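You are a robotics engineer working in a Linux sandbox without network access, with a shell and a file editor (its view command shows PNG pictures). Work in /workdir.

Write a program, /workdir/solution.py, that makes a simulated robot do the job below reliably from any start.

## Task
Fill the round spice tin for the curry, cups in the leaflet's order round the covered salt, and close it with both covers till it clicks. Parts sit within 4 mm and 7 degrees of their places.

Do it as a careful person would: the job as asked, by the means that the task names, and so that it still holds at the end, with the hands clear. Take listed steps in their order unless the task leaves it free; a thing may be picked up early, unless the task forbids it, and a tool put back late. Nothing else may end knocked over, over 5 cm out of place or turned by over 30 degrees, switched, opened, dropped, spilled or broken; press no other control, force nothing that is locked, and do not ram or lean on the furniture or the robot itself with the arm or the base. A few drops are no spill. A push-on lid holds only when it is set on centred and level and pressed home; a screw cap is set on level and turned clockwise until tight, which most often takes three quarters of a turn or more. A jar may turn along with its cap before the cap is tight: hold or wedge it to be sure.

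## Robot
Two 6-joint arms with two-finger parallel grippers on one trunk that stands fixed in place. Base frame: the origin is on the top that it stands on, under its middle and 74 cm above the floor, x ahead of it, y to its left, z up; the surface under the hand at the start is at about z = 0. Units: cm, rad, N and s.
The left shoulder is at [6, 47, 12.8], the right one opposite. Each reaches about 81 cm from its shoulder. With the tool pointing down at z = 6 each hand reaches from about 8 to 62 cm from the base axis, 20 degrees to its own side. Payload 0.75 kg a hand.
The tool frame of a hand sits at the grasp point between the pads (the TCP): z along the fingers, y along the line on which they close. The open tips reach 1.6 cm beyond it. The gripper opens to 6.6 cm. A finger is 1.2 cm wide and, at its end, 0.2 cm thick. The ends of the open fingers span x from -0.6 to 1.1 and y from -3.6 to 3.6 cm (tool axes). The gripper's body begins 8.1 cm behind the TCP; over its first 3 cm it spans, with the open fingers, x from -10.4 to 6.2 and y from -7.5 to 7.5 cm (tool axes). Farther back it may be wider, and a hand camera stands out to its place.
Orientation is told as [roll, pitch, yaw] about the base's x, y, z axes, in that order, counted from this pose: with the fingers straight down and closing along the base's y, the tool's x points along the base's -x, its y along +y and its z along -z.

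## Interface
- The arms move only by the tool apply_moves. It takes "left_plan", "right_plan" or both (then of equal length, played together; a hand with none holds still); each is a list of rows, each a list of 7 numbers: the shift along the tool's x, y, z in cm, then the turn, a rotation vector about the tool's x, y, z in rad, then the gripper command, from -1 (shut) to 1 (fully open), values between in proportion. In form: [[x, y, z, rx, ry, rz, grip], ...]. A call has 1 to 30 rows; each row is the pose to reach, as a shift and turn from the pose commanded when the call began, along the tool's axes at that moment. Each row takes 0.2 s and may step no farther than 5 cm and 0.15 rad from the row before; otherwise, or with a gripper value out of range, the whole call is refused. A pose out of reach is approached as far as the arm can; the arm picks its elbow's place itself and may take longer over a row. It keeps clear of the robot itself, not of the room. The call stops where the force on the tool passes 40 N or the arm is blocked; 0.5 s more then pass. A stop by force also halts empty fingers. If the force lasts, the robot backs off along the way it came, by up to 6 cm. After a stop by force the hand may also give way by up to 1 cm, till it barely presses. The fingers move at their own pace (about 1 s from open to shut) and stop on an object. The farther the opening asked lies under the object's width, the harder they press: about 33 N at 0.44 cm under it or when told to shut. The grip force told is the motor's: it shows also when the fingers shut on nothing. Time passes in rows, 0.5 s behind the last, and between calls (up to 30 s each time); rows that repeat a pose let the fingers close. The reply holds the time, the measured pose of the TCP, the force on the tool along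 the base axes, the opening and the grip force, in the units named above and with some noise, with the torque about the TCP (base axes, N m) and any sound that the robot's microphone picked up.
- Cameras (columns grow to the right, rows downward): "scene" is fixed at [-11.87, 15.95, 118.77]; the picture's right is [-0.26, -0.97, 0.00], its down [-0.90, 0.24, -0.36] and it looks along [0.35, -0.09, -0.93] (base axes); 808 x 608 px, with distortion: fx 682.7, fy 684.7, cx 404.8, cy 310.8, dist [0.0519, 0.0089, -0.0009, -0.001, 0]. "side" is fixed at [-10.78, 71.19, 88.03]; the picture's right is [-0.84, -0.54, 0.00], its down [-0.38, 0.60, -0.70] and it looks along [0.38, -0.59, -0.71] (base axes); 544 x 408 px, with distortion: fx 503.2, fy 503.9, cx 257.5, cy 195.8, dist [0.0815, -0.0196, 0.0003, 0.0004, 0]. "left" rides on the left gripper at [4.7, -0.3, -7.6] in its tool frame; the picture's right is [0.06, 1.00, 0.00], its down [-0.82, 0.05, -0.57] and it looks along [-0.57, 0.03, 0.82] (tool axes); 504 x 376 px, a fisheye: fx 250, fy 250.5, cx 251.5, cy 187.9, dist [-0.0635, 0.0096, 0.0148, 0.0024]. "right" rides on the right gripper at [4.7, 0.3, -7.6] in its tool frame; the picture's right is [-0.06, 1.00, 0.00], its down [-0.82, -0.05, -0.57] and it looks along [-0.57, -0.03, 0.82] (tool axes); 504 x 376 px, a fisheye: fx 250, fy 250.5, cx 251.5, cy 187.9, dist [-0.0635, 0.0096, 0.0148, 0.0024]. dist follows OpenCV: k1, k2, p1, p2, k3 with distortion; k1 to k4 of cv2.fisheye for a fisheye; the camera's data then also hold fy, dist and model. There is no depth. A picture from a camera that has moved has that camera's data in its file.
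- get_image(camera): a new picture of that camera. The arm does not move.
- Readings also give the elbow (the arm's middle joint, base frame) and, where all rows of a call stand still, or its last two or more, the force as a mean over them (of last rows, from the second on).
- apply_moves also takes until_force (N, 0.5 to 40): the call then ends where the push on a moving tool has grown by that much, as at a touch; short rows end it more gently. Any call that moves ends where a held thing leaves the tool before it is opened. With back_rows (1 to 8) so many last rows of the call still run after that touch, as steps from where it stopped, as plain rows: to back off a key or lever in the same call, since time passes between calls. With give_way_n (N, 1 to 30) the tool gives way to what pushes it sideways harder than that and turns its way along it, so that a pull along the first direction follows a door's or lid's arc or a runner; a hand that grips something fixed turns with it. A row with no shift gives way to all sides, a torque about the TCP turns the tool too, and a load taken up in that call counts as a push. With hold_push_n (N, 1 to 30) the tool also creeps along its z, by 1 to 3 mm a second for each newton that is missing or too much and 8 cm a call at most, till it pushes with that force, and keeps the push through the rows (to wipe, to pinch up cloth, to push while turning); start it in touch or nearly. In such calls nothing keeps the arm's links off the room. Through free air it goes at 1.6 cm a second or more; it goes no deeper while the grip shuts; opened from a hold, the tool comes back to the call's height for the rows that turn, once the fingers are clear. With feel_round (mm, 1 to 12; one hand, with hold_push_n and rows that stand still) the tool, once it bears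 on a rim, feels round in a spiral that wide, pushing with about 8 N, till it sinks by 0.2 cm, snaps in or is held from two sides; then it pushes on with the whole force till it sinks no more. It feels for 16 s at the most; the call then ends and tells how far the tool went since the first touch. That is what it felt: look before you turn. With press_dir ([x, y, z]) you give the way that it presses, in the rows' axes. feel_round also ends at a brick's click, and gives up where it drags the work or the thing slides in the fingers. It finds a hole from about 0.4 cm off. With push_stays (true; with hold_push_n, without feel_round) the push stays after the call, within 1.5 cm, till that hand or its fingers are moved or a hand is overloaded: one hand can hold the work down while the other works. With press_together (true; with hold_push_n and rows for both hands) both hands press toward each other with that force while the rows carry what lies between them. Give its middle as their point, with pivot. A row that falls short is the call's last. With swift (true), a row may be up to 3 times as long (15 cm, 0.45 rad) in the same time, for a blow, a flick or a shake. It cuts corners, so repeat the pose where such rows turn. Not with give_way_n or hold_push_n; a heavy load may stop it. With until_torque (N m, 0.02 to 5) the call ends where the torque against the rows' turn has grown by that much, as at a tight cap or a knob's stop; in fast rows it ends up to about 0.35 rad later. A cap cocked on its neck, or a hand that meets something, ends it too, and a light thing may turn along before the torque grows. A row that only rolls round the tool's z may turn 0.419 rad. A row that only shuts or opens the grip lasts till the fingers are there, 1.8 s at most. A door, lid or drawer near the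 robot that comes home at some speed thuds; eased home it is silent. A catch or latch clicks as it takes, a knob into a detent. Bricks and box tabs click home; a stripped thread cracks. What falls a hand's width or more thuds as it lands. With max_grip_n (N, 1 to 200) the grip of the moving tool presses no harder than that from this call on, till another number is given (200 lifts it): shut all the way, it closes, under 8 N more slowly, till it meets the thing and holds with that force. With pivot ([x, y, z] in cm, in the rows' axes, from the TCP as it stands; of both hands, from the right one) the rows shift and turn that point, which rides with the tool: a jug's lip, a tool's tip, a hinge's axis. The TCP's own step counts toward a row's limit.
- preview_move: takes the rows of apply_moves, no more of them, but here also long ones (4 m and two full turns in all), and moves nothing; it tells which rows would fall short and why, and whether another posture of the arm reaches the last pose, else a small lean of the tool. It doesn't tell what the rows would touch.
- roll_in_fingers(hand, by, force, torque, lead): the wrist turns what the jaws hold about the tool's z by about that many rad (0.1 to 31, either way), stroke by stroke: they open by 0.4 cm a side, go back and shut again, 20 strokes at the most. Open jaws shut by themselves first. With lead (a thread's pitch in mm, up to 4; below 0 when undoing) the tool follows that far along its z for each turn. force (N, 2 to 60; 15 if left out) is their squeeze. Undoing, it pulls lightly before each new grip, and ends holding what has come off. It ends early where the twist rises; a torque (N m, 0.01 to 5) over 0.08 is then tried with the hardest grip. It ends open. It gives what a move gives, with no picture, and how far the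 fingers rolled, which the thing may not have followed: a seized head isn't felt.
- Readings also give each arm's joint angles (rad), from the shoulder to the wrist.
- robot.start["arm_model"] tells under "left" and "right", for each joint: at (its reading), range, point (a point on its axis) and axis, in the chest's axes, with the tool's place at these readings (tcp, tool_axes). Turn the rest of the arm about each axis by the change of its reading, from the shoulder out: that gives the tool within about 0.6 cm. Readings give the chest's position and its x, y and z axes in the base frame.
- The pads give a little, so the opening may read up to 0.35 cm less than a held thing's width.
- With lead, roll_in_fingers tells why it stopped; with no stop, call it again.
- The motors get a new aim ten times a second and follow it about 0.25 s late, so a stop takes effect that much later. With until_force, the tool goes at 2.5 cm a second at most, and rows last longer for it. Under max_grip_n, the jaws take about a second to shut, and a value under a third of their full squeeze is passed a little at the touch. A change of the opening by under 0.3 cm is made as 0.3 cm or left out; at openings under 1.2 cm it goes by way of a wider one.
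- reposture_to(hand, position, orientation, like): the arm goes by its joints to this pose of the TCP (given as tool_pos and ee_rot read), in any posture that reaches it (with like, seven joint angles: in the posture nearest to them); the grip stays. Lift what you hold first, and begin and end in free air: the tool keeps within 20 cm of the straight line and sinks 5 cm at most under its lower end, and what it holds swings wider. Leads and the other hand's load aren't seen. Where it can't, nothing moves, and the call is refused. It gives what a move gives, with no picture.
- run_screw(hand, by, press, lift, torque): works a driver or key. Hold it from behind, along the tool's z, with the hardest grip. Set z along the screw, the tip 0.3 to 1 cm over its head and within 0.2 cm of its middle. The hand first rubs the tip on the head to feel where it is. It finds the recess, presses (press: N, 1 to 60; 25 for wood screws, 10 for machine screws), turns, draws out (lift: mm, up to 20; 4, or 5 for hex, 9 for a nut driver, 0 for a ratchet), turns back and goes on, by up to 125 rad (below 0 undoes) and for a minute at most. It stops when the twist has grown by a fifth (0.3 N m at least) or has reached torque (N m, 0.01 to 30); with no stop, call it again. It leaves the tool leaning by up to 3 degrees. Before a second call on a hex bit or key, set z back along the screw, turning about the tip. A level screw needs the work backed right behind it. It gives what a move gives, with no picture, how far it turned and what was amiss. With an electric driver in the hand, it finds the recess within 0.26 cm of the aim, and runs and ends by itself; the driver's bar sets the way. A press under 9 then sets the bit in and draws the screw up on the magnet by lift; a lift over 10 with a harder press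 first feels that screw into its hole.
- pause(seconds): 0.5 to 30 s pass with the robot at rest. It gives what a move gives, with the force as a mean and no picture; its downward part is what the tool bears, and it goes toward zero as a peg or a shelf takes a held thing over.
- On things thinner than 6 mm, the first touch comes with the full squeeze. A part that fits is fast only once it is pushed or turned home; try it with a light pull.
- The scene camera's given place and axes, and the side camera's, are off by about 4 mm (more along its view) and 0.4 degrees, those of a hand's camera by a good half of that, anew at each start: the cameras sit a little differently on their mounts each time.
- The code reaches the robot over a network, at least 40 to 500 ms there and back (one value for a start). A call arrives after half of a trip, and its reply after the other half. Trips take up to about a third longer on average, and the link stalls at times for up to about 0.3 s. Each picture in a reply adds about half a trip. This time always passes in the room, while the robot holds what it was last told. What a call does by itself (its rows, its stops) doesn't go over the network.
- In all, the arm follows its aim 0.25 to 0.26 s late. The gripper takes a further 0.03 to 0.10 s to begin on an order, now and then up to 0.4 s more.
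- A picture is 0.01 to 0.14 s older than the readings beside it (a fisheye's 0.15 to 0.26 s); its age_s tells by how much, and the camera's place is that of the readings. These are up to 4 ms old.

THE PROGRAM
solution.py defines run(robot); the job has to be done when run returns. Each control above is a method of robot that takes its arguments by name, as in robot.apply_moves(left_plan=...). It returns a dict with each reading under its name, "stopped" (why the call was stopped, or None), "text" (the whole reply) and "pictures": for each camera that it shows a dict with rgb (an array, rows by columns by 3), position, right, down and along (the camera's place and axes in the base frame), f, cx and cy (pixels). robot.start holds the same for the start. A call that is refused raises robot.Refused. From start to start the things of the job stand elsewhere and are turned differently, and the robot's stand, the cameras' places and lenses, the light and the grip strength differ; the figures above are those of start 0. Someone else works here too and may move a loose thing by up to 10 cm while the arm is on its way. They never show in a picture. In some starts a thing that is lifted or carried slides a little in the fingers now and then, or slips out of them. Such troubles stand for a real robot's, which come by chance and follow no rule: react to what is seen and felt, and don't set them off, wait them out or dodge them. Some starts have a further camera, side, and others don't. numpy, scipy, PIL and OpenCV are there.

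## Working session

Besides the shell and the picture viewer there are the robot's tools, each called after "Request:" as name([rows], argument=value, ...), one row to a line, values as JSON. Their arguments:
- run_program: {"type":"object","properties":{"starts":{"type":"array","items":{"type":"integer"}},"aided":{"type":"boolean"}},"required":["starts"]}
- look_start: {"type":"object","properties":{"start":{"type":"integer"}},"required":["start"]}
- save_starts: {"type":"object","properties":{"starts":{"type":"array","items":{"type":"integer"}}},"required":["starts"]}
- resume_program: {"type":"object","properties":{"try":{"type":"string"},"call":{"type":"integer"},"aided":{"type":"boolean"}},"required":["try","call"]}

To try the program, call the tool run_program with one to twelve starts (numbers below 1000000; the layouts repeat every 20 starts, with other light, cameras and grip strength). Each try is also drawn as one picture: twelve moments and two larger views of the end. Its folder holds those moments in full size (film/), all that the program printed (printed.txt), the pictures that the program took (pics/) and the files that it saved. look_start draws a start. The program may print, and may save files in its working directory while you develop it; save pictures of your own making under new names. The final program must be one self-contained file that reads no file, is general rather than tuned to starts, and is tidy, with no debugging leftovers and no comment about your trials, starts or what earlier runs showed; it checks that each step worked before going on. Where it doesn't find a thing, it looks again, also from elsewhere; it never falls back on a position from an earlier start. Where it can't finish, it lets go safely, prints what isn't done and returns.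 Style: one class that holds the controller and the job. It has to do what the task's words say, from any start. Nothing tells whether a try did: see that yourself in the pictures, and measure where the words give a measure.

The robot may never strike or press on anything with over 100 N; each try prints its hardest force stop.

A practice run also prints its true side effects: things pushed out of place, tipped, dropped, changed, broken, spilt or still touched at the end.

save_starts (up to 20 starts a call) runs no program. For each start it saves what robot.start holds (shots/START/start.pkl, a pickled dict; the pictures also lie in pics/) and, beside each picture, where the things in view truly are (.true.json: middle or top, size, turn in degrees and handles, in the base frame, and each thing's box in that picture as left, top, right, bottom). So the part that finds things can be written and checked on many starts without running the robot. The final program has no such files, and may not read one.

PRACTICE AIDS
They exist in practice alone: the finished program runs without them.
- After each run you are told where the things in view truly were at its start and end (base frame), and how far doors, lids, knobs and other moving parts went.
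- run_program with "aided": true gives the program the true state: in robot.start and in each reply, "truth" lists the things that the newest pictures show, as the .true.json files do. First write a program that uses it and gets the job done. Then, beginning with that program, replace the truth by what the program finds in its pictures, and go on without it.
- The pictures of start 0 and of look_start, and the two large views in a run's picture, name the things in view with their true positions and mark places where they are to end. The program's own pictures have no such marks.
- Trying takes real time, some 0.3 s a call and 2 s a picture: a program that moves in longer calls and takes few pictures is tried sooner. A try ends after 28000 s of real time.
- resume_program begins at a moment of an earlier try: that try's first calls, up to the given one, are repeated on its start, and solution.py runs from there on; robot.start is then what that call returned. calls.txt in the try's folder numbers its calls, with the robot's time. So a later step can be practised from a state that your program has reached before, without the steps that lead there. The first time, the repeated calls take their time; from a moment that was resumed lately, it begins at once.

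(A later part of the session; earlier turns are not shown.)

```bash
cd /workdir; cat runs/008_start8/log.txt | cut -c1-220 | head -330
```

```text
   1    4.5   move l 12 by [-5.6  28.66 -0.48] err [-0.02  0.07  0.07] [-0.7  0.1  0.4] F [6. 1. 2.] op 6.59 b [ 13  -2   4 -12  -6   7]
   2    9.0   move r 17 by [ -4.89 -43.32  -0.5 ] err [ 0.07  0.01 -0.26] [ 1.4 -0.1 -0. ] F [ 6. -1.  2.] op 6.59 b [ 18  -5  -5 -24   6  19]
   3    9.0  look scene 11  
   4   13.8   move l 17 by [ -2.08 -42.45  -6.02] err [-0.33 -0.21 -0.34] [ 0.8 -0.7 -0.3] F [-3.  6. -2.] op 6.59 b [ -5 -10   2   8  -4 -10]
   5   13.8  look left 5  inn [-0.24 -0.1   0.06]
   6   17.2   move l 10 by [0.57 0.31 0.28] err [0.03 0.13 0.12] [-0.2 -0.1 -0.1] F [-4.  6. -3.] op 6.59 b [-3 -3 -2  7 -2 -6]
   7   17.2  look left 5  inn [-0.01 -0.02  0.  ]
   8   17.2  look scene 11  
   8   17.2 PICK salt [ 20.9  -19.72   0.  ] right cost 0.1 lean 5 shift 0.00 head 61 
   9   22.4   move l 17 by [ 2.16 42.29  5.87] err [ 0.15  0.06 -0.07] [-0.9 -0.5 -0. ] F [6. 1. 2.] op 6.59 b [ 14  -5  -4 -11   6  11]
  10   26.2   move r 14 by [-8.48 32.22 -9.4 ] err [-0.35 -0.12  0.44] [-0.3 -1.5  0.6] F [ 0. -0.  3.] op 6.59 b [ -7  14 -10   7  -1  -7]
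  11   26.2  look right 4  inn [-0.06  0.07 -0.  ]
  12   28.9   move r 7 by [ 0.46  0.05 -6.73] err [0.28 0.2  0.11] [ 0.1 -0.1  0.2] F [0. 1. 3.] op 6.59 b [-3  9  1  8 -4  1]
  13   28.9  look right 2  inn [-0.01  0.02  0.01]
  14   30.4   fine r 1 by [-0.27 -0.22  0.  ] err [ 0.16 -0.03 -0.3 ] [-0.1  0.1  0. ] F [1. 2. 3.] op 6.59 b [ 3 -1  1  7  3  7]
  15   32.3   move r 4 by [-0.16  0.03 -1.92] err [-0.08  0.12  0.14] [ 0.1 -0.  -0.2] F [0. 1. 3.] op 6.59 b [-1  1  3  6  0  0]
  16   32.3  look right 1 missed {'tin'} inn [-0.03 -0.03  0.1 ]
  17   34.2    TEXT {'max_grip_n': 20} [] None
  17   34.2   fingers 0 -> 5.51 18.5 shift [-0.03 -0.   -0.03]
  18   37.0   move r 9 by [0.  0.  8.4] err [-0.19 -0.12 -0.33] [-0.4  0.6  0.1] F [-0.  0. -5.] op 5.51 b [-1 -4 -3  0 -1  3]
  19   37.0  look right 3  inn [-0.   -0.07 -0.04] HELD 0.94 off [ 0.58 -0.08  4.06] at [ 20.55 -19.88   8.  ] tilt [0.7 0.3] true [20.5, -19.8] [8.0, 11.5] 0
  19   37.0 PUT salt [31.8   1.56  0.4 ] head 62
  20   40.8   move r 12 by [11.2  21.41  0.4 ] err [ 0.07 -0.12 -0.18] [-0.2 -0.1 -0.4] F [ -6. -11.  -4.] op 5.51 b [ 0 -3 -9  3  3 -2]
  21   40.8  look right 3  inn [ 0.23 -0.05 -0.09] HELD 0.94 off [ 0.58 -0.08  4.08] at [32.11  1.37  8.1 ] tilt [0.  0.4] true [32.0, 1.4] [8.3, 11.7] 0
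  22   43.1   move r 5 by [-0.3   0.15 -3.1 ] err [0.12 0.17 0.16] [-0.1  0.   0.2] F [2. 2. 2.] op 5.51 b [  0 -14  16   4 -14   1]
  23   44.7   move r 3 by [-0.12 -0.17 -0.76] err [-0.06 -0.01 -0.48] [-0.2  0.2 -0.3] F [ 7. 12.  0.] op 5.51 b [ -1 -19   8   3  -5  -5]
  24   46.4   move r 3 by [0.06 0.01 0.48] err [-0.08 -0.13 -0.21] [-0.4  0.1  0.1] F [-0. -0. -5.] op 5.51 b [ -1 -20   3   6  -7  -4]
  25   48.2   move r 4 by [ 0.08  0.13 -2.29] err [0.06 0.08 0.49] [ 0.6 -0.2  0.1] F [-0. -0.  2.] op 5.51 b [  0 -12   5   3  -7  -1]
  26   48.2  look right 2  inn [-0.02  0.03 -0.  ] HELD 0.96 off [ 0.59 -0.08  4.1 ] at [31.86  1.7   2.37] tilt [-0.2 -0.6] true [31.7, 1.7] [2.5, 6.0] 1
  27   49.7   fine r 1 by [-0.04 -0.1   0.  ] err [ 0.04  0.09 -0.06] [-0. -0.  0.] F [1. 2. 2.] op 5.51 b [ -1 -16  11   3  -8  -1]
  28   52.0   move r 6 by [-0.04 -0.09 -1.96] err [-0.01 -0.07  0.14] [0.2 0.  0.2] F [-1. -2.  0.] op 5.51 b [ -1 -16  11   3  -8  -1]
  29   52.0  look right 0 missed {'tin', 'flat cover'} inn [-0.  0.  0.] HELD 0.95 off [ 0.59 -0.08  4.1 ] at [31.8   1.5   0.49] tilt [ 0.1 -0.2] true [31.7, 1.5] [0.6, 4.1] 0
  30   53.7   fingers 6.1 -> 6.14 0.0 shift [ 0.02 -0.02 -0.05]
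  31   56.2   move r 7 by [0.  0.  5.5] err [-0.14 -0.03 -0.43] [-0.1  0.1  0.2] F [-1. -1. -4.] op 6.14 b [ -2 -16  -3   2   4   2]
  32   56.2  look right 4  inn [ 0.05 -0.01 -0.02]
  32   56.2 DONE salt off [-0.03 -0.07  0.  ]
  33   56.2  look scene 9  
  33   56.2 PICK curry leaf [-3.54 33.17  0.  ] left cost 0.4 lean 0 shift 0.00 head -125 
  34   62.2   move r 21 by [ -2.26 -53.41  12.37] err [-0.22 -0.07  0.22] [ 1.1 -0.6 -0.2] F [ 6. -1.  2.] op 6.14 b [ 21  -5  -5 -19   1  22]
  35   66.9   move l 18 by [-33.08 -18.98  -9.81] err [ 0.35  0.12 -0.15] [-0.6 -1.5 -0.1] F [-3. -4.  2.] op 6.59 b [ -7   0 -12  18   3 -15]
  36   66.9  look left 1  inn [-0.06 -0.24  0.04]
  37   69.6   move l 7 by [-0.21  0.2  -6.19] err [-0.12 -0.18  0.17] [-0.2 -0.2 -0.2] F [-0.  0.  3.] op 6.59 b [-12  -3  -4  24  -1 -21]
  38   69.6  look left 1  inn [-0.05  0.01  0.02]
  39   71.1   fine l 1 by [0.17 0.16 0.  ] err [ 0.04 -0.05 -0.13] [ 0.2 -0.2  0. ] F [-1. -1.  2.] op 6.59 b [ -9 -12  -3  24   2 -18]
  40   73.1   move l 5 by [-0.04  0.05 -2.16] err [ 0.19 -0.06  0.08] [-0.1  0.1  0.1] F [-0. -0.  4.] op 6.59 b [ 3 -4 -5 24 -1 -8]
  41   74.3   fine l 1 by [-0.19  0.06  0.  ] err [ 0.09  0.07 -0.07] [ 0.1 -0.1 -0. ] F [1. 0. 4.] op 6.59 b [ 5 -4 -8 24  0 -6]
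  42   74.3  look left 1  inn [-0.02 -0.06 -0.02]
  43   76.4    TEXT {'max_grip_n': 20} [] None
  43   76.4   fingers 0 -> 5.37 18.2 shift [-0.05  0.05 -0.05]
  44   79.3   move l 9 by [0.  0.  8.4] err [-0.38  0.17 -0.1 ] [-0.   0.2 -0.1] F [ 0. -1. -5.] op 5.37 b [-16  -6 -10  21   7 -25]
  45   79.3  look left 0  inn [ 0.01  0.03 -0.  ] HELD 0.79 off [ 0.29 -0.05  3.75] at [-3.84 33.46  8.29] tilt [0.2 0.1] true [-3.9, 33.4] [8.3, 11.7] 0
  45   79.3 PUT curry leaf [37.35  4.66  0.4 ] head 31
  47   87.0   move l 29 by [ 40.86 -28.69   0.11] err [ 0.27  0.37 -0.03] [-0.5  0.8 -0.6] F [-7.  9. -3.] op 5.37 b [ -2  -2 -19   5   9   0]
  48   87.0  look left 4  inn [-0.09  0.   -0.05] HELD 0.96 off [ 0.29 -0.05  3.76] at [36.82  4.63  8.31] tilt [0.9 0.5] true [36.7, 4.7] [8.3, 11.8] 1
  49   88.6   fine l 1 by [-0.18 -0.38  0.  ] err [0.27 0.16 0.08] [-0.1  0.   0.2] F [-7.  9. -3.] op 5.37 b [  5  -3 -15   3   7   3]
  50   90.6   move l 5 by [-0.27 -0.16 -3.38] err [-0.08 -0.32  0.28] [-0.  -0.1 -0.3] F [ 1. -2.  3.] op 5.37 b [ 0 -9  6  4 -7  4]
  51   92.2   move l 3 by [ 0.74  0.69 -0.88] err [-0.1  -0.06 -0.11] [-0.  -0.1  0.2] F [ 1. -2.  2.] op 5.37 b [-3 -9  1  4 -2 -1]
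  52   94.1   move l 4 by [ 0.1   0.06 -2.39] err [ 0.15  0.09 -0.1 ] [0.  0.1 0.2] F [ 1. -1.  2.] op 5.37 b [  1 -12   3   3  -3   0]
  53   94.1  look left 1  inn [-0.03 -0.01  0.01] HELD 0.94 off [ 0.3  -0.04  3.78] at [37.45  4.75  1.8 ] tilt [ 0.1 -0. ] true [37.3, 4.8] [1.8, 5.2] 0
  54   95.6   fine l 1 by [-0.1  -0.09  0.  ] err [ 0.02  0.18 -0.14] [0.2 0.2 0. ] F [ 2. -2.  2.] op 5.37 b [  4 -11  -3   3  -1   2]
  55   96.8   fine l 1 by [-0.02 -0.18  0.  ] err [-0.05  0.15 -0.14] [ 0.1  0.1 -0.1] F [-3.  5.  0.] op 5.37 b [  5  -9 -11   3   2   5]
  56   98.4   move l 3 by [ 0.05 -0.15  0.39] err [ 0.04 -0.23  0.13] [-0.1  0.   0.2] F [-1.  1. -2.] op 5.37 b [  4 -15   4   1  -6   0]
  57   99.7   fine l 1 by [-0.04  0.23  0.  ] err [ 0.04 -0.23  0.03] [-0.1 -0.1  0. ] F [ 6. -8. -0.] op 5.37 b [  2 -22  17   1 -10  -2]
  58  100.9   fine l 1 by [-0.04  0.23  0.  ] err [-0.14 -0.   -0.26] [0.3 0.2 0. ] F [  8. -10.  -0.] op 5.37 b [ -1 -27  17   1 -12  -5]
  59  102.1   fine l 1 by [0.14 0.   0.  ] err [-0.07  0.05  0.03] [-0.1 -0.1 -0.1] F [ 5. -7. -1.] op 5.37 b [ -1 -22   9   1  -7  -4]
  60  104.2   move l 5 by [ 0.07 -0.05 -1.48] err [ 0.03 -0.04  0.55] [-0.3 -0.3 -0. ] F [ 1. -1.  2.] op 5.37 b [ -1 -22   9   1  -7  -4]
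  61  106.2   move l 5 by [-0.03  0.04 -1.  ] err [0.02 0.   0.52] [-0.4 -0.3 -0. ] F [ 1. -1.  3.] op 5.37 b [ -1 -22   9   1  -7  -4]
  62  106.2  look left 1  inn [-0.03 -0.02 -0.02] HELD 0.88 off [ 0.31 -0.03  3.8 ] at [37.37  4.63  0.39] tilt [-0.3  0.4] true [37.2, 4.7] [0.4, 3.9] 1
  63  107.9   fingers 6.1 -> 6.07 0.0 shift [-0.04  0.08 -0.25]
  64  110.5   move l 8 by [0.  0.  6.1] err [ 0.05 -0.02 -0.14] [0.2 0.1 0.1] F [-0.  0. -4.] op 6.07 b [ -1 -27  14   2  -9  -4]
  65  110.5  look left 4  inn [ 0.04  0.02 -0.  ]
  65  110.5 DONE curry leaf off [-0.04 -0.02  0.  ]
  66  110.5  look scene 11  
  66  110.5 PICK chilli powder [22.93 18.52  0.  ] left cost 0.6 lean 15 shift 0.00 head -59 
  67  115.6   move l 15 by [-14.7   13.71   2.44] err [-0.11  0.21  0.28] [-0.7 -0.8  0.1] F [ 2. -6.  1.] op 6.59 b [ -4  -5  -1  10   2 -12]
  68  115.6  look left 7  inn [-0.01 -0.01  0.08]
  69  118.3   move l 7 by [ 0.14 -0.19 -6.65] err [0.1  0.11 0.33] [-0.1 -0.3 -0.3] F [ 0. -1.  4.] op 6.59 b [ 0  5 -1 11 -6 -4]
  70  118.3  look left 2 missed {'tin', 'domed cover'} inn [-0.05  0.04 -0.01]
  71  120.7   move l 5 by [-0.04 -0.15 -2.41] err [ 0.02 -0.02 -0.07] [-0.  -0.1  0.2] F [ 1. -1.  3.] op 6.59 b [ -2   3  -1  15  -1 -11]
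  72  120.7  look left 1 missed {'tin'} inn [ 0.03 -0.08 -0.02]
  73  122.7    TEXT {'max_grip_n': 20} [] None
  73  122.7   fingers 0 -> 5.48 16.7 shift [-0.01  0.02 -0.03]
  74  125.7   move l 10 by [0.  0.  8.4] err [-0.35  0.05 -0.31] [ 0.2  0.4 -0.4] F [-0. -1. -5.] op 5.48 b [ -8   2 -10  10   2  -8]
  75  125.7  look left 5 missed {'tin'} inn [0.03 0.02 0.02] HELD 0.97 off [ 1.   -0.06  3.71] at [22.59 18.63  8.09] tilt [ 0.5 -0.4] true [22.5, 18.7] [8.1, 11.5] 0
  75  125.7 PUT chilli powder [37.33 -1.65  0.4 ] head -47
  76  129.6   move l 12 by [ 14.05 -19.86   0.31] err [ 0.26  0.16 -0.56] [0.4 0.3 0.2] F [-6.  9. -3.] op 5.48 b [ -2  -8 -10   9   1  -6]
  77  129.6  look left 5  inn [-0.02  0.06 -0.07] HELD 1.00 off [ 1.   -0.06  3.71] at [36.91 -1.03  7.76] tilt [ 0.3 -0.3] true [36.8, -1.0] [7.8, 11.3] 0
  78  131.5   move l 3 by [-0.25 -0.24  0.64] err [ 0.07 -0.01  0.  ] [ 0.1  0.2 -0.1] F [-0.  1. -3.] op 5.48 b [  0 -12  -1   6  -5  -2]
  79  133.5   move l 5 by [-0.07  0.01 -3.4 ] err [ 0.1  -0.21  0.13] [-0.1 -0.  -0.2] F [ 1. -1.  2.] op 5.48 b [  0 -20  15   5 -12   1]
  80  135.1   move l 3 by [ 0.55 -0.17 -0.73] err [-0.16  0.17 -0.16] [ 0.2  0.2 -0.3] F [-6.  9. -1.] op 5.48 b [ -1 -15   3   3  -9   5]
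  81  137.0   move l 4 by [ 0.16 -0.17 -2.34] err [ 0.08 -0.    0.11] [-0.2 -0.3  0.5] F [ 1. -2.  2.] op 5.48 b [ -1 -12   0   8  -4  -5]
  82  137.0  look left 3  inn [-0.02 -0.01  0.03] HELD 1.00 off [ 1.01 -0.05  3.72] at [37.41 -1.68  2.03] tilt [-0.3  0.2] true [37.4, -1.6] [2.0, 5.5] 0
  83  139.5   move l 6 by [-0.06  0.   -1.68] err [-0.02 -0.05  0.07] [-0.1 -0.   0. ] F [ 1. -2.  2.] op 5.48 b [ -1 -12   0   8  -4  -5]
  84  139.5  look left 2  inn [-0.   -0.01  0.01] HELD 0.98 off [ 1.01 -0.05  3.72] at [37.32 -1.73  0.43] tilt [-0.1  0. ] true [37.2, -1.7] [0.5, 3.9] 0
  85  141.2   fingers 6.1 -> 6.07 0.1 shift [ 0.02  0.03 -0.11]
  86  143.7   move l 7 by [0. 0. 6.] err [-0.02  0.01 -0.04] [-0.   0.1 -0.1] F [-1.  1. -3.] op 6.07 b [  0 -12  -2   6  -4  -2]
  87  143.7  look left 6  inn [ 0.   -0.01 -0.07]
  87  143.7 DONE chilli powder off [-0.01 -0.05  0.  ]
  88  143.7  look scene 9  
  88  143.7 PICK mustard seed [ 39.22 -14.75   0.  ] right cost 0.4 lean -5 shift 0.00 head 44 
  89  149.8   move l 21 by [-7.85 53.45 11.93] err [ 0.15 -0.2   0.12] [-1.  -1.1 -0.3] F [6. 1. 2.] op 6.07 b [  7  -5  -3 -15   6  12]
  90  154.0   move r 16 by [ 10.59  37.51 -10.15] err [-0.31  0.19  0.19] [-0.4 -0.8  0.2] F [-7. -7. -2.] op 6.59 b [  7   4 -12  -5   5   9]
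  91  154.0  look right 2  inn [-0.07  0.02  0.05]
  92  156.8   move r 7 by [ 0.4  -0.22 -6.54] err [0.01 0.35 0.08] [0.  0.  0.2] F [0. 0. 2.] op 6.59 b [ 2 -4  4 -6 -4  8]
  93  156.8  look right 2  inn [-0.02  0.02 -0.01]
  94  158.2   fine r 1 by [ 0.01 -0.38  0.  ] err [-0.03  0.02 -0.34] [-0.3  0.3  0.1] F [2. 3. 2.] op 6.59 b [  1 -13   6  -6  -5   9]
  95  160.1   move r 4 by [ 0.03 -0.02 -1.84] err [ 0.01 -0.01  0.32] [ 0.3 -0.4 -0.2] F [1. 2. 3.] op 6.59 b [ 1 -3  1 -5  0  5]
  96  160.1  look right 1  inn [-0.02 -0.    0.  ]
  97  162.2    TEXT {'max_grip_n': 20} [] None
  97  162.2   fingers 0 -> 5.4 18.7 shift [-0.14 -0.16 -0.28]
  98  165.0   move r 9 by [0.  0.  8.4] err [-0.15 -0.13 -0.54] [-0.5  0.4 -0.3] F [-1.  0. -5.] op 5.4 b [  1  -7 -11  -5   5   0]
  99  165.0  look right 1  inn [ 0.01 -0.01  0.01] HELD 0.97 off [-0.   -0.07  3.87] at [ 39.03 -15.02   7.86] tilt [0.3 0.4] true [38.9, -15.0] [7.8, 11.3] 1
  99  165.0 PUT mustard seed [31.86 -4.79  0.4 ] head 79
 100  167.9   move r 8 by [-7.37 11.02  0.54] err [0.13 0.03 0.3 ] [-0.  -0.2 -0. ] F [ -6. -11.  -3.] op 5.4 b [ 1 -9  2 -1 -4  0]
 101  167.9  look right 4  inn [ 0.04 -0.01 -0.04] HELD 0.82 off [ 0.02 -0.07  3.87] at [32.05 -4.02  8.66] tilt [-0.  -0.3] true [31.9, -4.0] [8.8, 12.2] 0
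 102  170.3   move r 5 by [-0.19  0.03 -3.66] err [-0.    0.09  0.18] [ 0.4 -0.4  0.3] F [1. 2. 2.] op 5.4 b [-1 -3 -1  2  3  2]
 103  171.9   move r 3 by [-0.   -0.85 -0.78] err [-0.15 -0.06 -0.66] [-0.5  0.2  0. ] F [ 6. 11. -0.] op 5.4 b [ -3 -11 -10   3  10   0]
 104  173.5   move r 3 by [0.15 0.06 0.66] err [-0.02 -0.07  0.  ] [-0.3  0.3  0.1] F [ 1.  2. -4.] op 5.4 b [ -2 -14  -6   2   2   3]
 105  175.4   move r 4 by [ 0.02  0.07 -2.5 ] err [0.23 0.13 0.72] [ 0.8 -0.5 -0.1] F [1. 2. 3.] op 5.4 b [ 0 -2 -1  2  2  4]
 106  175.4  look right 5  inn [ 0.02  0.04 -0.01] HELD 0.88 off [ 0.02 -0.07  3.85] at [32.11 -4.53  2.63] tilt [-0.4 -1. ] true [31.9, -4.6] [2.7, 6.2] 1
 107  177.3   move r 3 by [-0.24 -0.18 -0.74] err [0.05 0.07 0.06] [0.1 0.1 0. ] F [1. 1. 1.] op 5.4 b [ 2 -4  5  0 -1  6]
 108  179.6   move r 6 by [-0.05 -0.07 -1.61] err [ 0.02 -0.05  0.04] [-0.2 -0.2 -0.4] F [1. 2. 2.] op 5.4 b [ 2 -4  5  0 -1  6]
 109  179.6  look right 4  inn [-0.02  0.02  0.01] HELD 0.96 off [ 0.04 -0.07  3.85] at [31.87 -4.83  0.39] tilt [-0.2  0.1] true [31.7, -4.8] [0.4, 4.0] 1
 110  181.3   fingers 6.1 -> 6.1 0.0 shift [-0.07  0.03 -0.13]
 111  183.7   move r 7 by [0.   0.   5.93] err [-0.2  -0.15 -0.78] [-1.   0.2 -0.1] F [-1. -0. -4.] op 6.1 b [ -2 -14  -5   4   2  -1]
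 112  183.7  look right 7  inn [ 0.05 -0.06 -0.02]
 112  183.7 DONE mustard seed off [-0.03 -0.1   0.  ]
 113  183.7  look scene 8  
 113  183.7 PICK turmeric [13.71  7.53  0.  ] left cost 0.6 lean 0 shift 0.25 head -79 
 114  189.8   move r 19 by [ -2.12 -47.15  12.78] err [-0.26 -0.11  0.13] [ 1.3 -0.8  0.2] F [ 6. -1.  2.] op 6.1 b [ 26   0 -12 -21   3  31]
 115  194.6   move l 19 by [-15.49 -44.6   -9.97] err [ 0.04  0.13 -0.02] [ 0.7 -1.5  0.2] F [-2.  6. -1.] op 6.59 b [ -5  -6  -3  14   0 -11]
 116  194.6  look left 4  inn [0.08 0.   0.05]
 117  197.3   move l 7 by [-0.12 -0.15 -6.33] err [ 0.16 -0.01  0.14] [ 0.2 -0.1 -0.1] F [-0. -1.  3.] op 6.59 b [-2 -7  4 17 -9 -9]
 118  197.3  look left 2 missed {'domed cover'} inn [-0.04  0.    0.  ]
 119  199.7   move l 5 by [-0.11  0.01 -2.24] err [-0.04 -0.06 -0.08] [-0.2 -0.2  0.3] F [ 1. -1.  3.] op 6.59 b [ -4  -8   2  19  -2 -17]
 120  199.7  look left 2 missed {'domed cover'} inn [ 0.   -0.02 -0.03]
 121  201.7    TEXT {'max_grip_n': 20} [] None
 121  201.7   fingers 0 -> 5.48 18.5 shift [-0.12 -0.03 -0.07]
 122  204.5   move l 9 by [0.  0.  8.4] err [-0.15  0.13 -0.46] [ 0.2  0.4 -0.2] F [-0.  0. -5.] op 5.48 b [ -5 -10 -11  13   8 -13]
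 123  204.5  look left 3  inn [0.02 0.01 0.01] HELD 0.83 off [ 0.69 -0.06  3.6 ] at [13.37  7.64  7.97] tilt [ 0.5 -0.1] true [13.3, 7.7] [7.9, 11.4] 0
< truncated lines 142-171 >
...cumin [26.45  4.74  0.4 ] head -39
 149  247.3   move l 16 by [  6.77 -33.31   0.02] err [ 0.35  0.06 -0.95] [ 1.2  0.1 -0.1] F [-4.  8. -3.] op 5.48 b [  5 -12  -1   4   0   1]
 150  247.3  look left 8  inn [0.   0.16 0.05] HELD 0.78 off [ 0.14 -0.07  3.66] at [27.43  4.64  7.48] tilt [ 0.3 -0.9] true [27.3, 4.5] [7.4, 10.9] 1
 151  249.3   move l 3 by [-0.34 -0.24  0.93] err [-0.12 -0.05 -0.25] [ 0.6  0.2 -0.3] F [ 1. -1. -4.] op 5.48 b [  2 -21   6   5  -8   3]
 152  251.3   move l 5 by [ 0.12  0.05 -3.15] err [-0.02 -0.23  0.58] [-0.7 -0.5  0.1] F [ 0. -2.  2.] op 5.48 b [ -1 -12  12   7  -8  -3]
 153  252.9   move l 3 by [-0.63  0.61 -1.18] err [ 0.03  0.19 -0.41] [0.4 0.2 0. ] F [  5. -10.  -1.] op 5.48 b [  1 -16   4   7  -4  -1]
 154  254.6   move l 3 by [-0.03 -0.19  0.41] err [-0.13  0.07 -0.23] [ 0.3  0.1 -0. ] F [ 1. -0. -4.] op 5.48 b [ -1 -18  -1   8  -3  -3]
 155  256.4   move l 4 by [ 0.13 -0.07 -2.27] err [ 0.1  -0.17  0.48] [-0.7 -0.4 -0. ] F [ 1. -2.  2.] op 5.48 b [  0 -10   1   8   1  -2]
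 156  256.4  look left 7  inn [-0.03 -0.01  0.03] HELD 0.92 off [ 0.13 -0.06  3.66] at [26.56  4.5   2.4 ] tilt [-0.4  0.7] true [26.4, 4.4] [2.3, 5.8] 1
 157  258.3   move l 3 by [-0.08  0.19 -0.5 ] err [-0.03  0.08 -0.02] [0.  0.2 0.1] F [ 0. -0.  2.] op 5.48 b [ 1 -8 -2  5  1 -1]
 158  260.6   move l 6 by [ 0.03 -0.08 -1.53] err [-0.02 -0.1   0.14] [-0.1 -0.1  0.1] F [ 1. -1.  6.] op 5.48 b [ 1 -8 -2  5  1 -1]
 159  260.6  look left 6  inn [ 0.02  0.01 -0.03] HELD 0.93 off [ 0.15 -0.06  3.7 ] at [26.45  4.65  0.42] tilt [-0.1  0. ] true [26.3, 4.6] [0.4, 3.8] 0
 160  263.2   fingers 6.1 -> 6.07 0.1 shift [-0.02 -0.01 -0.01]
 161  265.7   move l 7 by [0.   0.   5.93] err [-0.13 -0.01 -0.45] [ 0.5 -0.   0.1] F [ 0.  0. -4.] op 6.07 b [ -3 -15  -6   8   5  -8]
 162  265.7  look left 10  inn [0.   0.01 0.  ]
 162  265.7 DONE cumin off [ 0.01 -0.1   0.  ]
 163  265.7  look scene 8  
 163  265.7 PICK split gram [11.11 -0.59  0.  ] left cost 1.5 lean 5 shift 0.50 head -149 
 164  271.6   move l 17 by [-16.12  -5.38   2.69] err [ 0.1  -0.04  0.06] [-0.  -0.2 -0. ] F [-1.  5. -3.] op 6.59 b [ -2 -16  -2  12   3  -8]
 165  271.6  look left 2  inn [-0.02 -0.05 -0.02]
 166  274.3   move l 7 by [-0.08  0.09 -6.34] err [0.1  0.   0.51] [ 0.  -0.3 -0.3] F [ 0. -1.  2.] op 6.59 b [ -3 -10   6  18 -11  -6]
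 167  274.3  look left 1  inn [-0.02 -0.    0.02]
 168  276.2   move l 3 by [-0.08 -0.   -0.53] err [ 0.05 -0.03 -0.13] [-0.   0.1  0. ] F [-0. -2.  3.] op 6.59 b [  0 -13   6  15  -9  -3]
 169  278.0   move l 4 by [-0.05  0.03 -1.97] err [ 0.05  0.09 -0.09] [-0.2  0.1  0.2] F [ 0. -1.  3.] op 6.59 b [  1 -10  -2  13  -1  -3]
 170  278.0  look left 1  inn [-0.04 -0.03 -0.05]
 171  279.9    TEXT {'max_grip_n': 20} [] None
 171  279.9   fingers 0 -> 5.4 17.9 shift [-0.01  0.01 -0.06]
 172  283.0   move l 10 by [0.  0.  8.4] err [-0.42  0.04 -0.4 ] [ 0.5  0.1 -0.2] F [-0.  0. -4.] op 5.4 b [ -7 -15  -7  12   1  -8]
 173  283.0  look left 1  inn [ 0.01 -0.    0.01] HELD 0.87 off [ 1.01 -0.07  3.59] at [10.69 -0.46  8.01] tilt [ 0.2 -0.4] true [10.5, -0.6] [8.0, 11.4] 0
 173  283.0 PUT split gram [31.93  7.82  0.4 ] head 94
 175  293.6   move l 43 by [21.67  8.66  0.39] err [ 0.18 -0.06  0.44] [-0.6 -0.1 -0.1] F [-5.  8. -3.] op 5.4 b [ -3 -10   1   8  -1  -2]
 176  293.6  look left 6  inn [ 0.05  0.07 -0.01] HELD 0.96 off [ 0.94 -0.07  3.55] at [32.15  7.09  8.89] tilt [-0.2  0.9] true [31.9, 7.0] [8.8, 12.3] 1
 177  295.9   move l 5 by [-0.22 -0.08 -3.87] err [ 0.16 -0.03  0.08] [-0.2  0.4  0.3] F [ 1. -1.  2.] op 5.4 b [  3 -14  10   1  -7   0]
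 178  297.6   move l 3 by [-0.15  0.78 -0.68] err [-0.07  0.06 -0.34] [ 0.3  0.4 -0.2] F [ 5. -9. -1.] op 5.4 b [  3 -21   9  -1  -7   4]
 179  299.2   move l 3 by [ 0.07 -0.06  0.34] err [0.03 0.02 0.01] [ 0.  -0.4  0.2] F [ 3. -3. -3.] op 5.4 b [  2 -18   5   5  -3  -2]
 180  301.1   move l 4 by [-0.03 -0.02 -2.51] err [ 0.02 -0.    0.39] [-0.2 -0.2  0.2] F [ 1. -1.  2.] op 5.4 b [  1 -11   7   6  -8  -6]
 181  301.1  look left 4  inn [-0.03 -0.03  0.05] HELD 0.92 SLID off [ 0.96 -0.09  3.79] at [31.95  7.78  2.1 ] tilt [-0.3  1.1] true [31.7, 7.7] [2.2, 5.7] 0
 182  303.6   move l 6 by [-0.01 -0.03 -1.73] err [-0.04  0.12 -0.07] [-0.1  0.2 -0.1] F [-2.  4.  4.] op 5.4 b [  1 -11   7   6  -8  -6]
 183  303.6  look left 4  inn [ 0.01 -0.   -0.01] HELD 0.87 off [ 0.96 -0.09  3.8 ] at [31.88  7.93  0.26] tilt [0.1 0.1] true [31.6, 7.8] [0.4, 3.9] 1
 184  305.8   fingers 6.1 -> 6.1 0.0 shift [-0.03  0.02  0.03]
 185  308.2   move l 7 by [0.   0.   5.94] err [-0.17 -0.05 -0.35] [ 0.2  0.1 -0.3] F [-0.  0. -4.] op 6.1 b [ -3 -15   1   7  -2  -5]
 186  308.2  look left 6  inn [0.01 0.04 0.  ]
 186  308.2 DONE split gram off [-0.09  0.02  0.  ]
 187  308.2  look scene 9  
 187  308.2 PICK salt cover [ 20.71 -33.86   0.  ] right cost 0.8 lean 5 shift 0.00 head 42 
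 188  313.8   move l 18 by [-2.07 43.28 12.23] err [-0.2  -0.06  0.18] [-0.9 -0.8  0. ] F [5. 0. 2.] op 6.1 b [ 11  -1  -5 -10   1   9]
 189  316.9   move r 10 by [ -8.14  18.07 -11.32] err [0.11 0.32 0.56] [ 0.4 -1.6 -0.1] F [4. 3. 2.] op 2.92 b [ 2 15 -4 -4  4 -2]
 190  316.9  look right 2  inn [-0.03  0.04 -0.  ]
 191  319.6   move r 7 by [-0.08 -0.37 -7.11] err [-0.    0.03  0.01] [-0.1  0.3  0.7] F [0. 1. 3.] op 2.92 b [ 4 11  0 -9  0 15]
 192  319.6  look right 2  inn [ 0.02  0.07 -0.08]
 193  321.7   move r 4 by [-0.01 -0.1  -1.78] err [ 0.13  0.11 -0.  ] [ 0.2 -0.1 -0. ] F [0. 1. 4.] op 2.92 b [  6   7   3 -11   4  19]
 194  322.9   fine r 1 by [-0.13 -0.11  0.  ] err [-0.03 -0.06 -0.15] [-0.2  0.3 -0.1] F [2. 2. 2.] op 2.92 b [  8   0   3 -11   5  20]
 195  322.9  look right 1  inn [ 0.01  0.01 -0.03]
 196  325.5    TEXT {'max_grip_n': 20} [] None
 196  325.5   fingers 0 -> 1.26 16.8 shift [-0.02 -0.02 -0.02]
 197  328.6   move r 10 by [0.  0.  8.4] err [-0.24 -0.32 -0.16] [-0.3  0.  -0.6] F [ 1.  1. -5.] op 1.26 b [  8  10 -10  -7   4   8]
 198  328.6  look right 1  inn [ 0.   -0.07  0.06] HELD 0.99 off [ 0.32 -0.07  2.41] at [ 20.48 -34.29   8.28] tilt [0.  0.4] true [20.3, -34.2] [8.2, 10.1] 0
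 198  328.6 PUT salt cover [31.81  1.45  3.3 ] head 62
 199  333.3   move r 17 by [11.27 35.73  0.12] err [-0.18  0.13 -0.61] [-0.9 -0.1 -0.1] F [ -6. -11.  -2.] op 1.26 b [ 0 -5 -2  3 -1 -2]
 200  333.3  look right 7  inn [0.01 0.05 0.01] HELD 0.90 off [ 0.34 -0.07  2.43] at [31.63  1.57  7.79] tilt [0.1 0.9] true [31.5, 1.6] [7.7, 9.7] 1
 201  335.6   move r 5 by [ 0.17 -0.16 -3.38] err [-0.01  0.13  0.2 ] [0.  0.  0.3] F [1. 2. 3.] op 1.26 b [ -1  -9  11   3 -11   3]
 202  335.6  look right 6  inn [-0.    0.01  0.02] HELD 0.91 off [ 0.32 -0.07  2.44] at [31.8   1.61  4.61] tilt [ 0. -0.] true [31.6, 1.6] [4.6, 6.5] 0
 203  337.2   fine r 1 by [-0.01 -0.17  0.  ] err [-0.02 -0.11 -0.5 ] [-0.5  0.3  0. ] F [2. 4. 2.] op 1.26 b [  0 -16   8   2 -11   4]
 204  338.4   fine r 1 by [0.02 0.11 0.  ] err [-0.02 -0.12 -0.02] [0. 0. 0.] F [-3. -5. -0.] op 1.26 b [  1 -11  -1   2  -6   5]
 205  340.1   move r 3 by [0.02 0.12 0.31] err [ 0.11  0.01 -0.22] [ 0.1 -0.1 -0.2] F [ 6. 10. -1.] op 1.26 b [  2 -14  -4   4   1   2]
 206  341.3   fine r 1 by [-0.11 -0.01  0.  ] err [0.08 0.   0.04] [-0. -0. -0.] F [ 6. 11. -0.] op 1.26 b [  3 -15   0   4  -1   4]
 207  343.1   move r 4 by [-0.08 -0.   -0.97] err [-0.07  0.22  0.58] [ 0.7 -0.2  0. ] F [-1. -3.  3.] op 1.26 b [  3 -15   0   4  -1   4]
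 208  345.2   move r 5 by [ 0.07 -0.22 -1.03] err [-0.01  0.29  0.96] [ 1.  -0.5  0. ] F [-2. -4.  5.] op 1.26 b [  3 -15   0   4  -1   4]
 209  345.2  look right 6  inn [-0.02  0.   -0.01] HELD 0.99 off [ 0.29 -0.06  2.44] at [31.8   1.81  3.75] tilt [-0.5 -1. ] true [31.6, 1.8] [3.6, 5.8] 2
 210  346.9   press [0.03 0.4  0.4 ] F [1.18, 0.42, 12.25] cmd [-0.19 -0.34 -1.69]
 211  348.4   press [0.08 0.47 0.32] F [-0.81, -1.57, 15.79] cmd [-0.27 -0.44 -2.11]
 212  349.8   press [0.11 0.48 0.28] F [1.48, -0.01, 21.89] cmd [-0.37 -0.52 -2.57]
 213  351.2   press [0.19 0.46 0.2 ] F [1.37, 0.3, 23.78] cmd [-0.54 -0.56 -2.99]
 214  352.7   press [0.21 0.47 0.19] F [1.75, 0.38, 28.86] cmd [-0.72 -0.58 -3.47]
 215  354.1   press [0.21 0.49 0.18] F [1.61, -0.89, 32.28] cmd [-0.9  -0.6  -3.96]
 216  354.1  look right 6  inn [-0.05 -0.05  0.02] HELD 0.85 off [ 0.29 -0.05  2.44] at [31.96  1.88  3.49] tilt [-1.7 -3.2] true [31.8, 1.8] [3.1, 6.0] 8
 217  355.8   press [0.15 0.45 0.24] F [1.02, -0.26, 7.8] cmd [-0.15 -0.03 -0.33]
 217  355.8   move r 1 by [0. 0. 0.] err [-0.01  0.02  0.04] [ 0.1 -0.1 -0.2] F [ 1. -0.  8.] op 1.26 b [  3 -15   0   4  -1   4]
 218  357.3   fingers 2.9 -> 2.81 0.1 shift [ 0.54 -0.28  0.01]
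 219  359.5   move r 6 by [0.   0.   4.13] err [-0.21 -0.08 -0.08] [-0.1  0.1 -0.1] F [-0. -1. -4.] op 2.89 b [  1 -10 -12   3   4  -1]
 220  359.5  look right 10  inn [ 0.12 -0.09 -0.04]
 220  359.5 DONE salt cover off [0.07 0.37 0.  ]
 221  359.5  look scene 7  
 221  359.5 PICK flat cover [39.35 28.26  0.  ] left cost 0.0 lean 0 shift 0.00 head -29 
 222  365.5   move r 21 by [ -2.79 -53.21  11.98] err [ 0.13 -0.01  0.41] [ 1.2 -0.9  0.1] F [ 6. -1.  2.] op 2.89 b [ 20  -7  -1 -21   0  20]
 223  368.7   move l 11 by [ 10.64 -23.57 -11.52] err [-0.28 -0.14 -0.09] [ 0.4 -0.1 -0.4] F [-5.  3. -0.] op 3.48 b [  0   3 -12  -2   3   2]
 224  368.7  look left 1  inn [ 0.02 -0.06 -0.11]
 225  371.4   move l 7 by [ 0.26  0.19 -6.4 ] err [ 0.3  -0.14  0.1 ] [-0.1 -0.2  0.1] F [ 1. -1.  3.] op 3.48 b [ 1 -3 -1 -3  0  2]
 226  371.4  look left 1  inn [-0.03 -0.03  0.01]
 227  372.9   fine l 1 by [-0.27  0.18  0.  ] err [-0.06 -0.01 -0.38] [ 0.2  0.4 -0. ] F [ 2. -1.  2.] op 3.48 b [  0 -12  -1  -3   2   1]
 228  374.8   move l 4 by [ 0.06  0.01 -1.52] err [-0.01 -0.    0.38] [-0.2 -0.1  0. ] F [ 1. -1.  3.] op 3.48 b [ 1 -3  0 -6 -5  2]
 229  374.8  look left 1  inn [0.01 0.01 0.01]
 230  377.1    TEXT {'max_grip_n': 20} [] None
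 230  377.1   fingers 0 -> 1.7 17.5 shift [ 0.1   0.02 -0.09]
 231  380.1   move l 10 by [0.  0.  8.4] err [-0.04  0.1  -0.5 ] [0.4 0.4 0.2] F [-0. -0. -5.] op 1.7 b [  2 -12  -5  -3  -1  -1]
 232  380.1  look left 2  inn [-0.01 -0.01  0.08] HELD 1.00 off [ 0.39 -0.07  2.73] at [39.33 28.41  7.95] tilt [ 0.3 -0.1] true [39.1, 28.4] [7.8, 9.7] 0
 232  380.1 PUT flat cover [31.85  1.51  5.75] head -60
 233  384.2   move l 14 by [ -7.61 -27.06   0.45] err [ 0.1  -0.03  0.01] [ 0.  -0.5 -0.2] F [-6. 10. -4.] op 1.7 b [  0 -12  -5   4   3   0]
 234  384.2  look left 1  inn [0.02 0.01 0.02] HELD 1.00 off [ 0.39 -0.07  2.76] at [32.   1.5  8.4] tilt [-0.6 -0.1] true [31.8, 1.5] [8.2, 10.2] 1
 235  386.1   move l 3 by [-0.12  0.02 -1.1 ] err [ 0.08 -0.04  0.23] [ 0.2 -0.3 -0.2] F [ 1. -2.  2.] op 1.7 b [ -1 -15   8  11  -7   1]
 236  386.1  look left 1  inn [0.01 0.   0.01] HELD 1.00 off [ 0.39 -0.07  2.77] at [31.95  1.49  7.51] tilt [-0.3 -0.2] true [31.8, 1.5] [7.3, 9.3] 0
 237  388.7   move l 6 by [-0.08  0.04 -1.82] err [-0.05 -0.   -0.08] [-0.1  0.3 -0. ] F [ 2. -4.  7.] op 1.7 b [ -1 -15   8  11  -7   1]
 238  388.7  look left 2  inn [-0.01 -0.02 -0.04] HELD 0.87 off [ 0.41 -0.06  2.78] at [31.78  1.51  5.57] tilt [ 0.2 -0.1] true [31.6, 1.5] [5.3, 7.5] 1
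 239  391.2   fingers 3.35 -> 3.4 0.1 shift [-0.05 -0.03 -0.  ]
 240  393.1   move l 4 by [0.   0.   1.69] err [-0.15  0.04 -0.27] [0.1 0.4 0.2] F [-1.  1. -4.] op 3.4 b [ -2 -16   0   6  -3  -2]
 241  393.1  look left 2  inn [ 0.   -0.01 -0.01]
 241  393.1 DONE flat cover off [-0.08 -0.01  0.  ]
 242  393.1  look scene 2  
 242  393.1 PICK domed cover [ 39.63 -35.17   0.  ] right cost 0.2 lean 5 shift 0.00 head 19 
 243  398.8   move l 20 by [-2.33 50.54 12.24] err [-0.07  0.1   0.17] [-1.  -1.1  0.1] F [6. 1. 2.] op 3.4 b [ 20  -4  -4 -14   4  19]
 244  401.7   move r 9 by [10.42 16.79 -9.46] err [-0.2   0.33  0.2 ] [-0.3  0.1  0.2] F [-6. -3. -1.] op 4.48 b [  6  -4   3 -15  -9   8]
 245  401.7  look right 1  inn [-0.09  0.03  0.12]
 246  404.4   move r 7 by [ 0.31 -0.36 -6.42] err [0.14 0.18 0.12] [ 0.1 -0.6  0.8] F [1. 1. 3.] op 4.48 b [  2  -2   4 -13  -2  16]
 247  404.4  look right 1  inn [-0.02  0.01  0.01]
 248  405.9   fine r 1 by [-0.12 -0.19  0.  ] err [-0.05  0.02 -0.19] [-0.1  0.3  0. ] F [2. 1. 3.] op 4.48 b [  1  -7   3 -13  -2  15]
 249  407.9   move r 5 by [ 0.05 -0.02 -2.25] err [-0.01 -0.05  0.23] [ 0.2 -0.3 -0.6] F [2. 0. 3.] op 4.48 b [  3   2   1 -16  -2   8]
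 250  407.9  look right 1  inn [-0.02 -0.01 -0.03]
 251  410.0    TEXT {'max_grip_n': 20} [] None
 251  410.0   fingers 0 -> 2.85 16.5 shift [-0.06 -0.01 -0.12]
 252  413.1   move r 10 by [0.  0.  8.4] err [-0.14 -0.18 -0.71] [-0.6  1.  -0. ] F [-0.  0. -6.] op 2.85 b [  5 -12  -7 -12   0   8]
 253  413.1  look right 0  inn [ 0.02  0.01 -0.02] HELD 0.91 off [ 0.46 -0.07  4.62] at [ 39.5  -35.39   7.67] tilt [0.7 0.3] true [39.4, -35.4] [7.5, 12.1] 1
 253  413.1 PUT domed cover [31.86  1.54  5.8 ] head 62
 254  418.0   move r 18 by [-7.77 36.92  0.73] err [0.1  0.18 0.48] [ 0.3 -0.9 -0.3] F [-4. -8. -3.] op 2.85 b [  1 -10   5   0  -1  -1]
 255  418.0  look right 0  inn [ 0.04  0.01 -0.04] HELD 0.95 off [ 0.46 -0.06  4.64] at [32.06  1.77  8.83] tilt [-0.8 -0.4] true [31.8, 1.7] [8.7, 13.5] 1
 256  420.1   move r 4 by [-0.14 -0.19 -1.53] err [-0.05  0.02  0.14] [-0.1 -0.3  0.2] F [1. 2. 2.] op 2.85 b [-2 -9  7  5 -4  0]
 257  420.1  look right 0  inn [ 0.  0. -0.] HELD 0.97 off [ 0.46 -0.06  4.65] at [31.83  1.55  7.43] tilt [-0.3  0.1] true [31.6, 1.5] [7.5, 11.9] 0
 258  422.6   move r 6 by [ 0.05 -0.02 -1.68] err [-0.01 -0.03 -0.02] [-0.1 -0.1 -0. ] F [1. 3. 3.] op 2.85 b [-2 -9  7  5 -4  0]
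 259  422.6  look right 0  inn [ 0.  0. -0.] HELD 0.89 off [ 0.43 -0.06  4.66] at [31.86  1.54  5.72] tilt [-0.2 -0.1] true [31.6, 1.5] [5.6, 10.3] 1
 260  424.2   press [ 0.1   0.11 -0.26] F [2.54, 5.34, 11.82] cmd [-0.07 -0.26 -1.18]
 261  425.7   press [ 0.12  0.18 -0.28] F [3.33, 7.48, 16.03] cmd [-0.16 -0.38 -1.66]
 262  427.1   press [ 0.15  0.22 -0.31] F [3.43, 6.96, 18.25] cmd [-0.25 -0.49 -2.13]
 263  428.5   press [ 0.16  0.24 -0.65] F [5.28, 9.06, 18.7] cmd [-0.34 -0.58 -2.28]
 264  430.0   press [ 0.15  0.25 -0.83] F [4.22, 7.8, 20.03] cmd [-0.41 -0.66 -2.6 ]
 265  431.4    TEXT {} ['heard: snap'] None
 265  431.4   press [ 0.16  0.25 -0.91] F [4.38, 8.05, 22.75] cmd [-0.47 -0.7  -3.02]
 266  431.4  look right 0  inn [ 0.  0. -0.] HELD 0.83 SLID off [ 0.58 -0.22  4.42] at [32.07  1.56  5.11] tilt [-2.3 -0.7] true [31.7, 1.6] [5.6, 9.9] 0
 267  432.9   press [ 0.21  0.03 -0.67] F [1.37, 4.26, 8.95] cmd [-0.01 -0.23 -0.9 ]
 267  432.9   move r 1 by [0. 0. 0.] err [-0.01  0.    0.02] [ 0.1 -0.1  0. ] F [1. 4. 9.] op 2.89 b [-2 -9  7  5 -4  0]
 268  434.4   fingers 4.5 -> 4.4 0.1 shift [-0.55  0.3   0.02]
 269  434.4  look right 1  inn [ 0.   -0.04  0.23]
 269  434.4 DONE domed cover off [0.19 0.17 0.  ]
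 270  439.9   move r 21 by [ -1.79 -53.69  12.17] err [-0.05 -0.11 -0.08] [ 1.4 -0.5 -0.1] F [ 6. -1.  2.] op 4.48 b [ 24  -6   2 -20   1  26]
```

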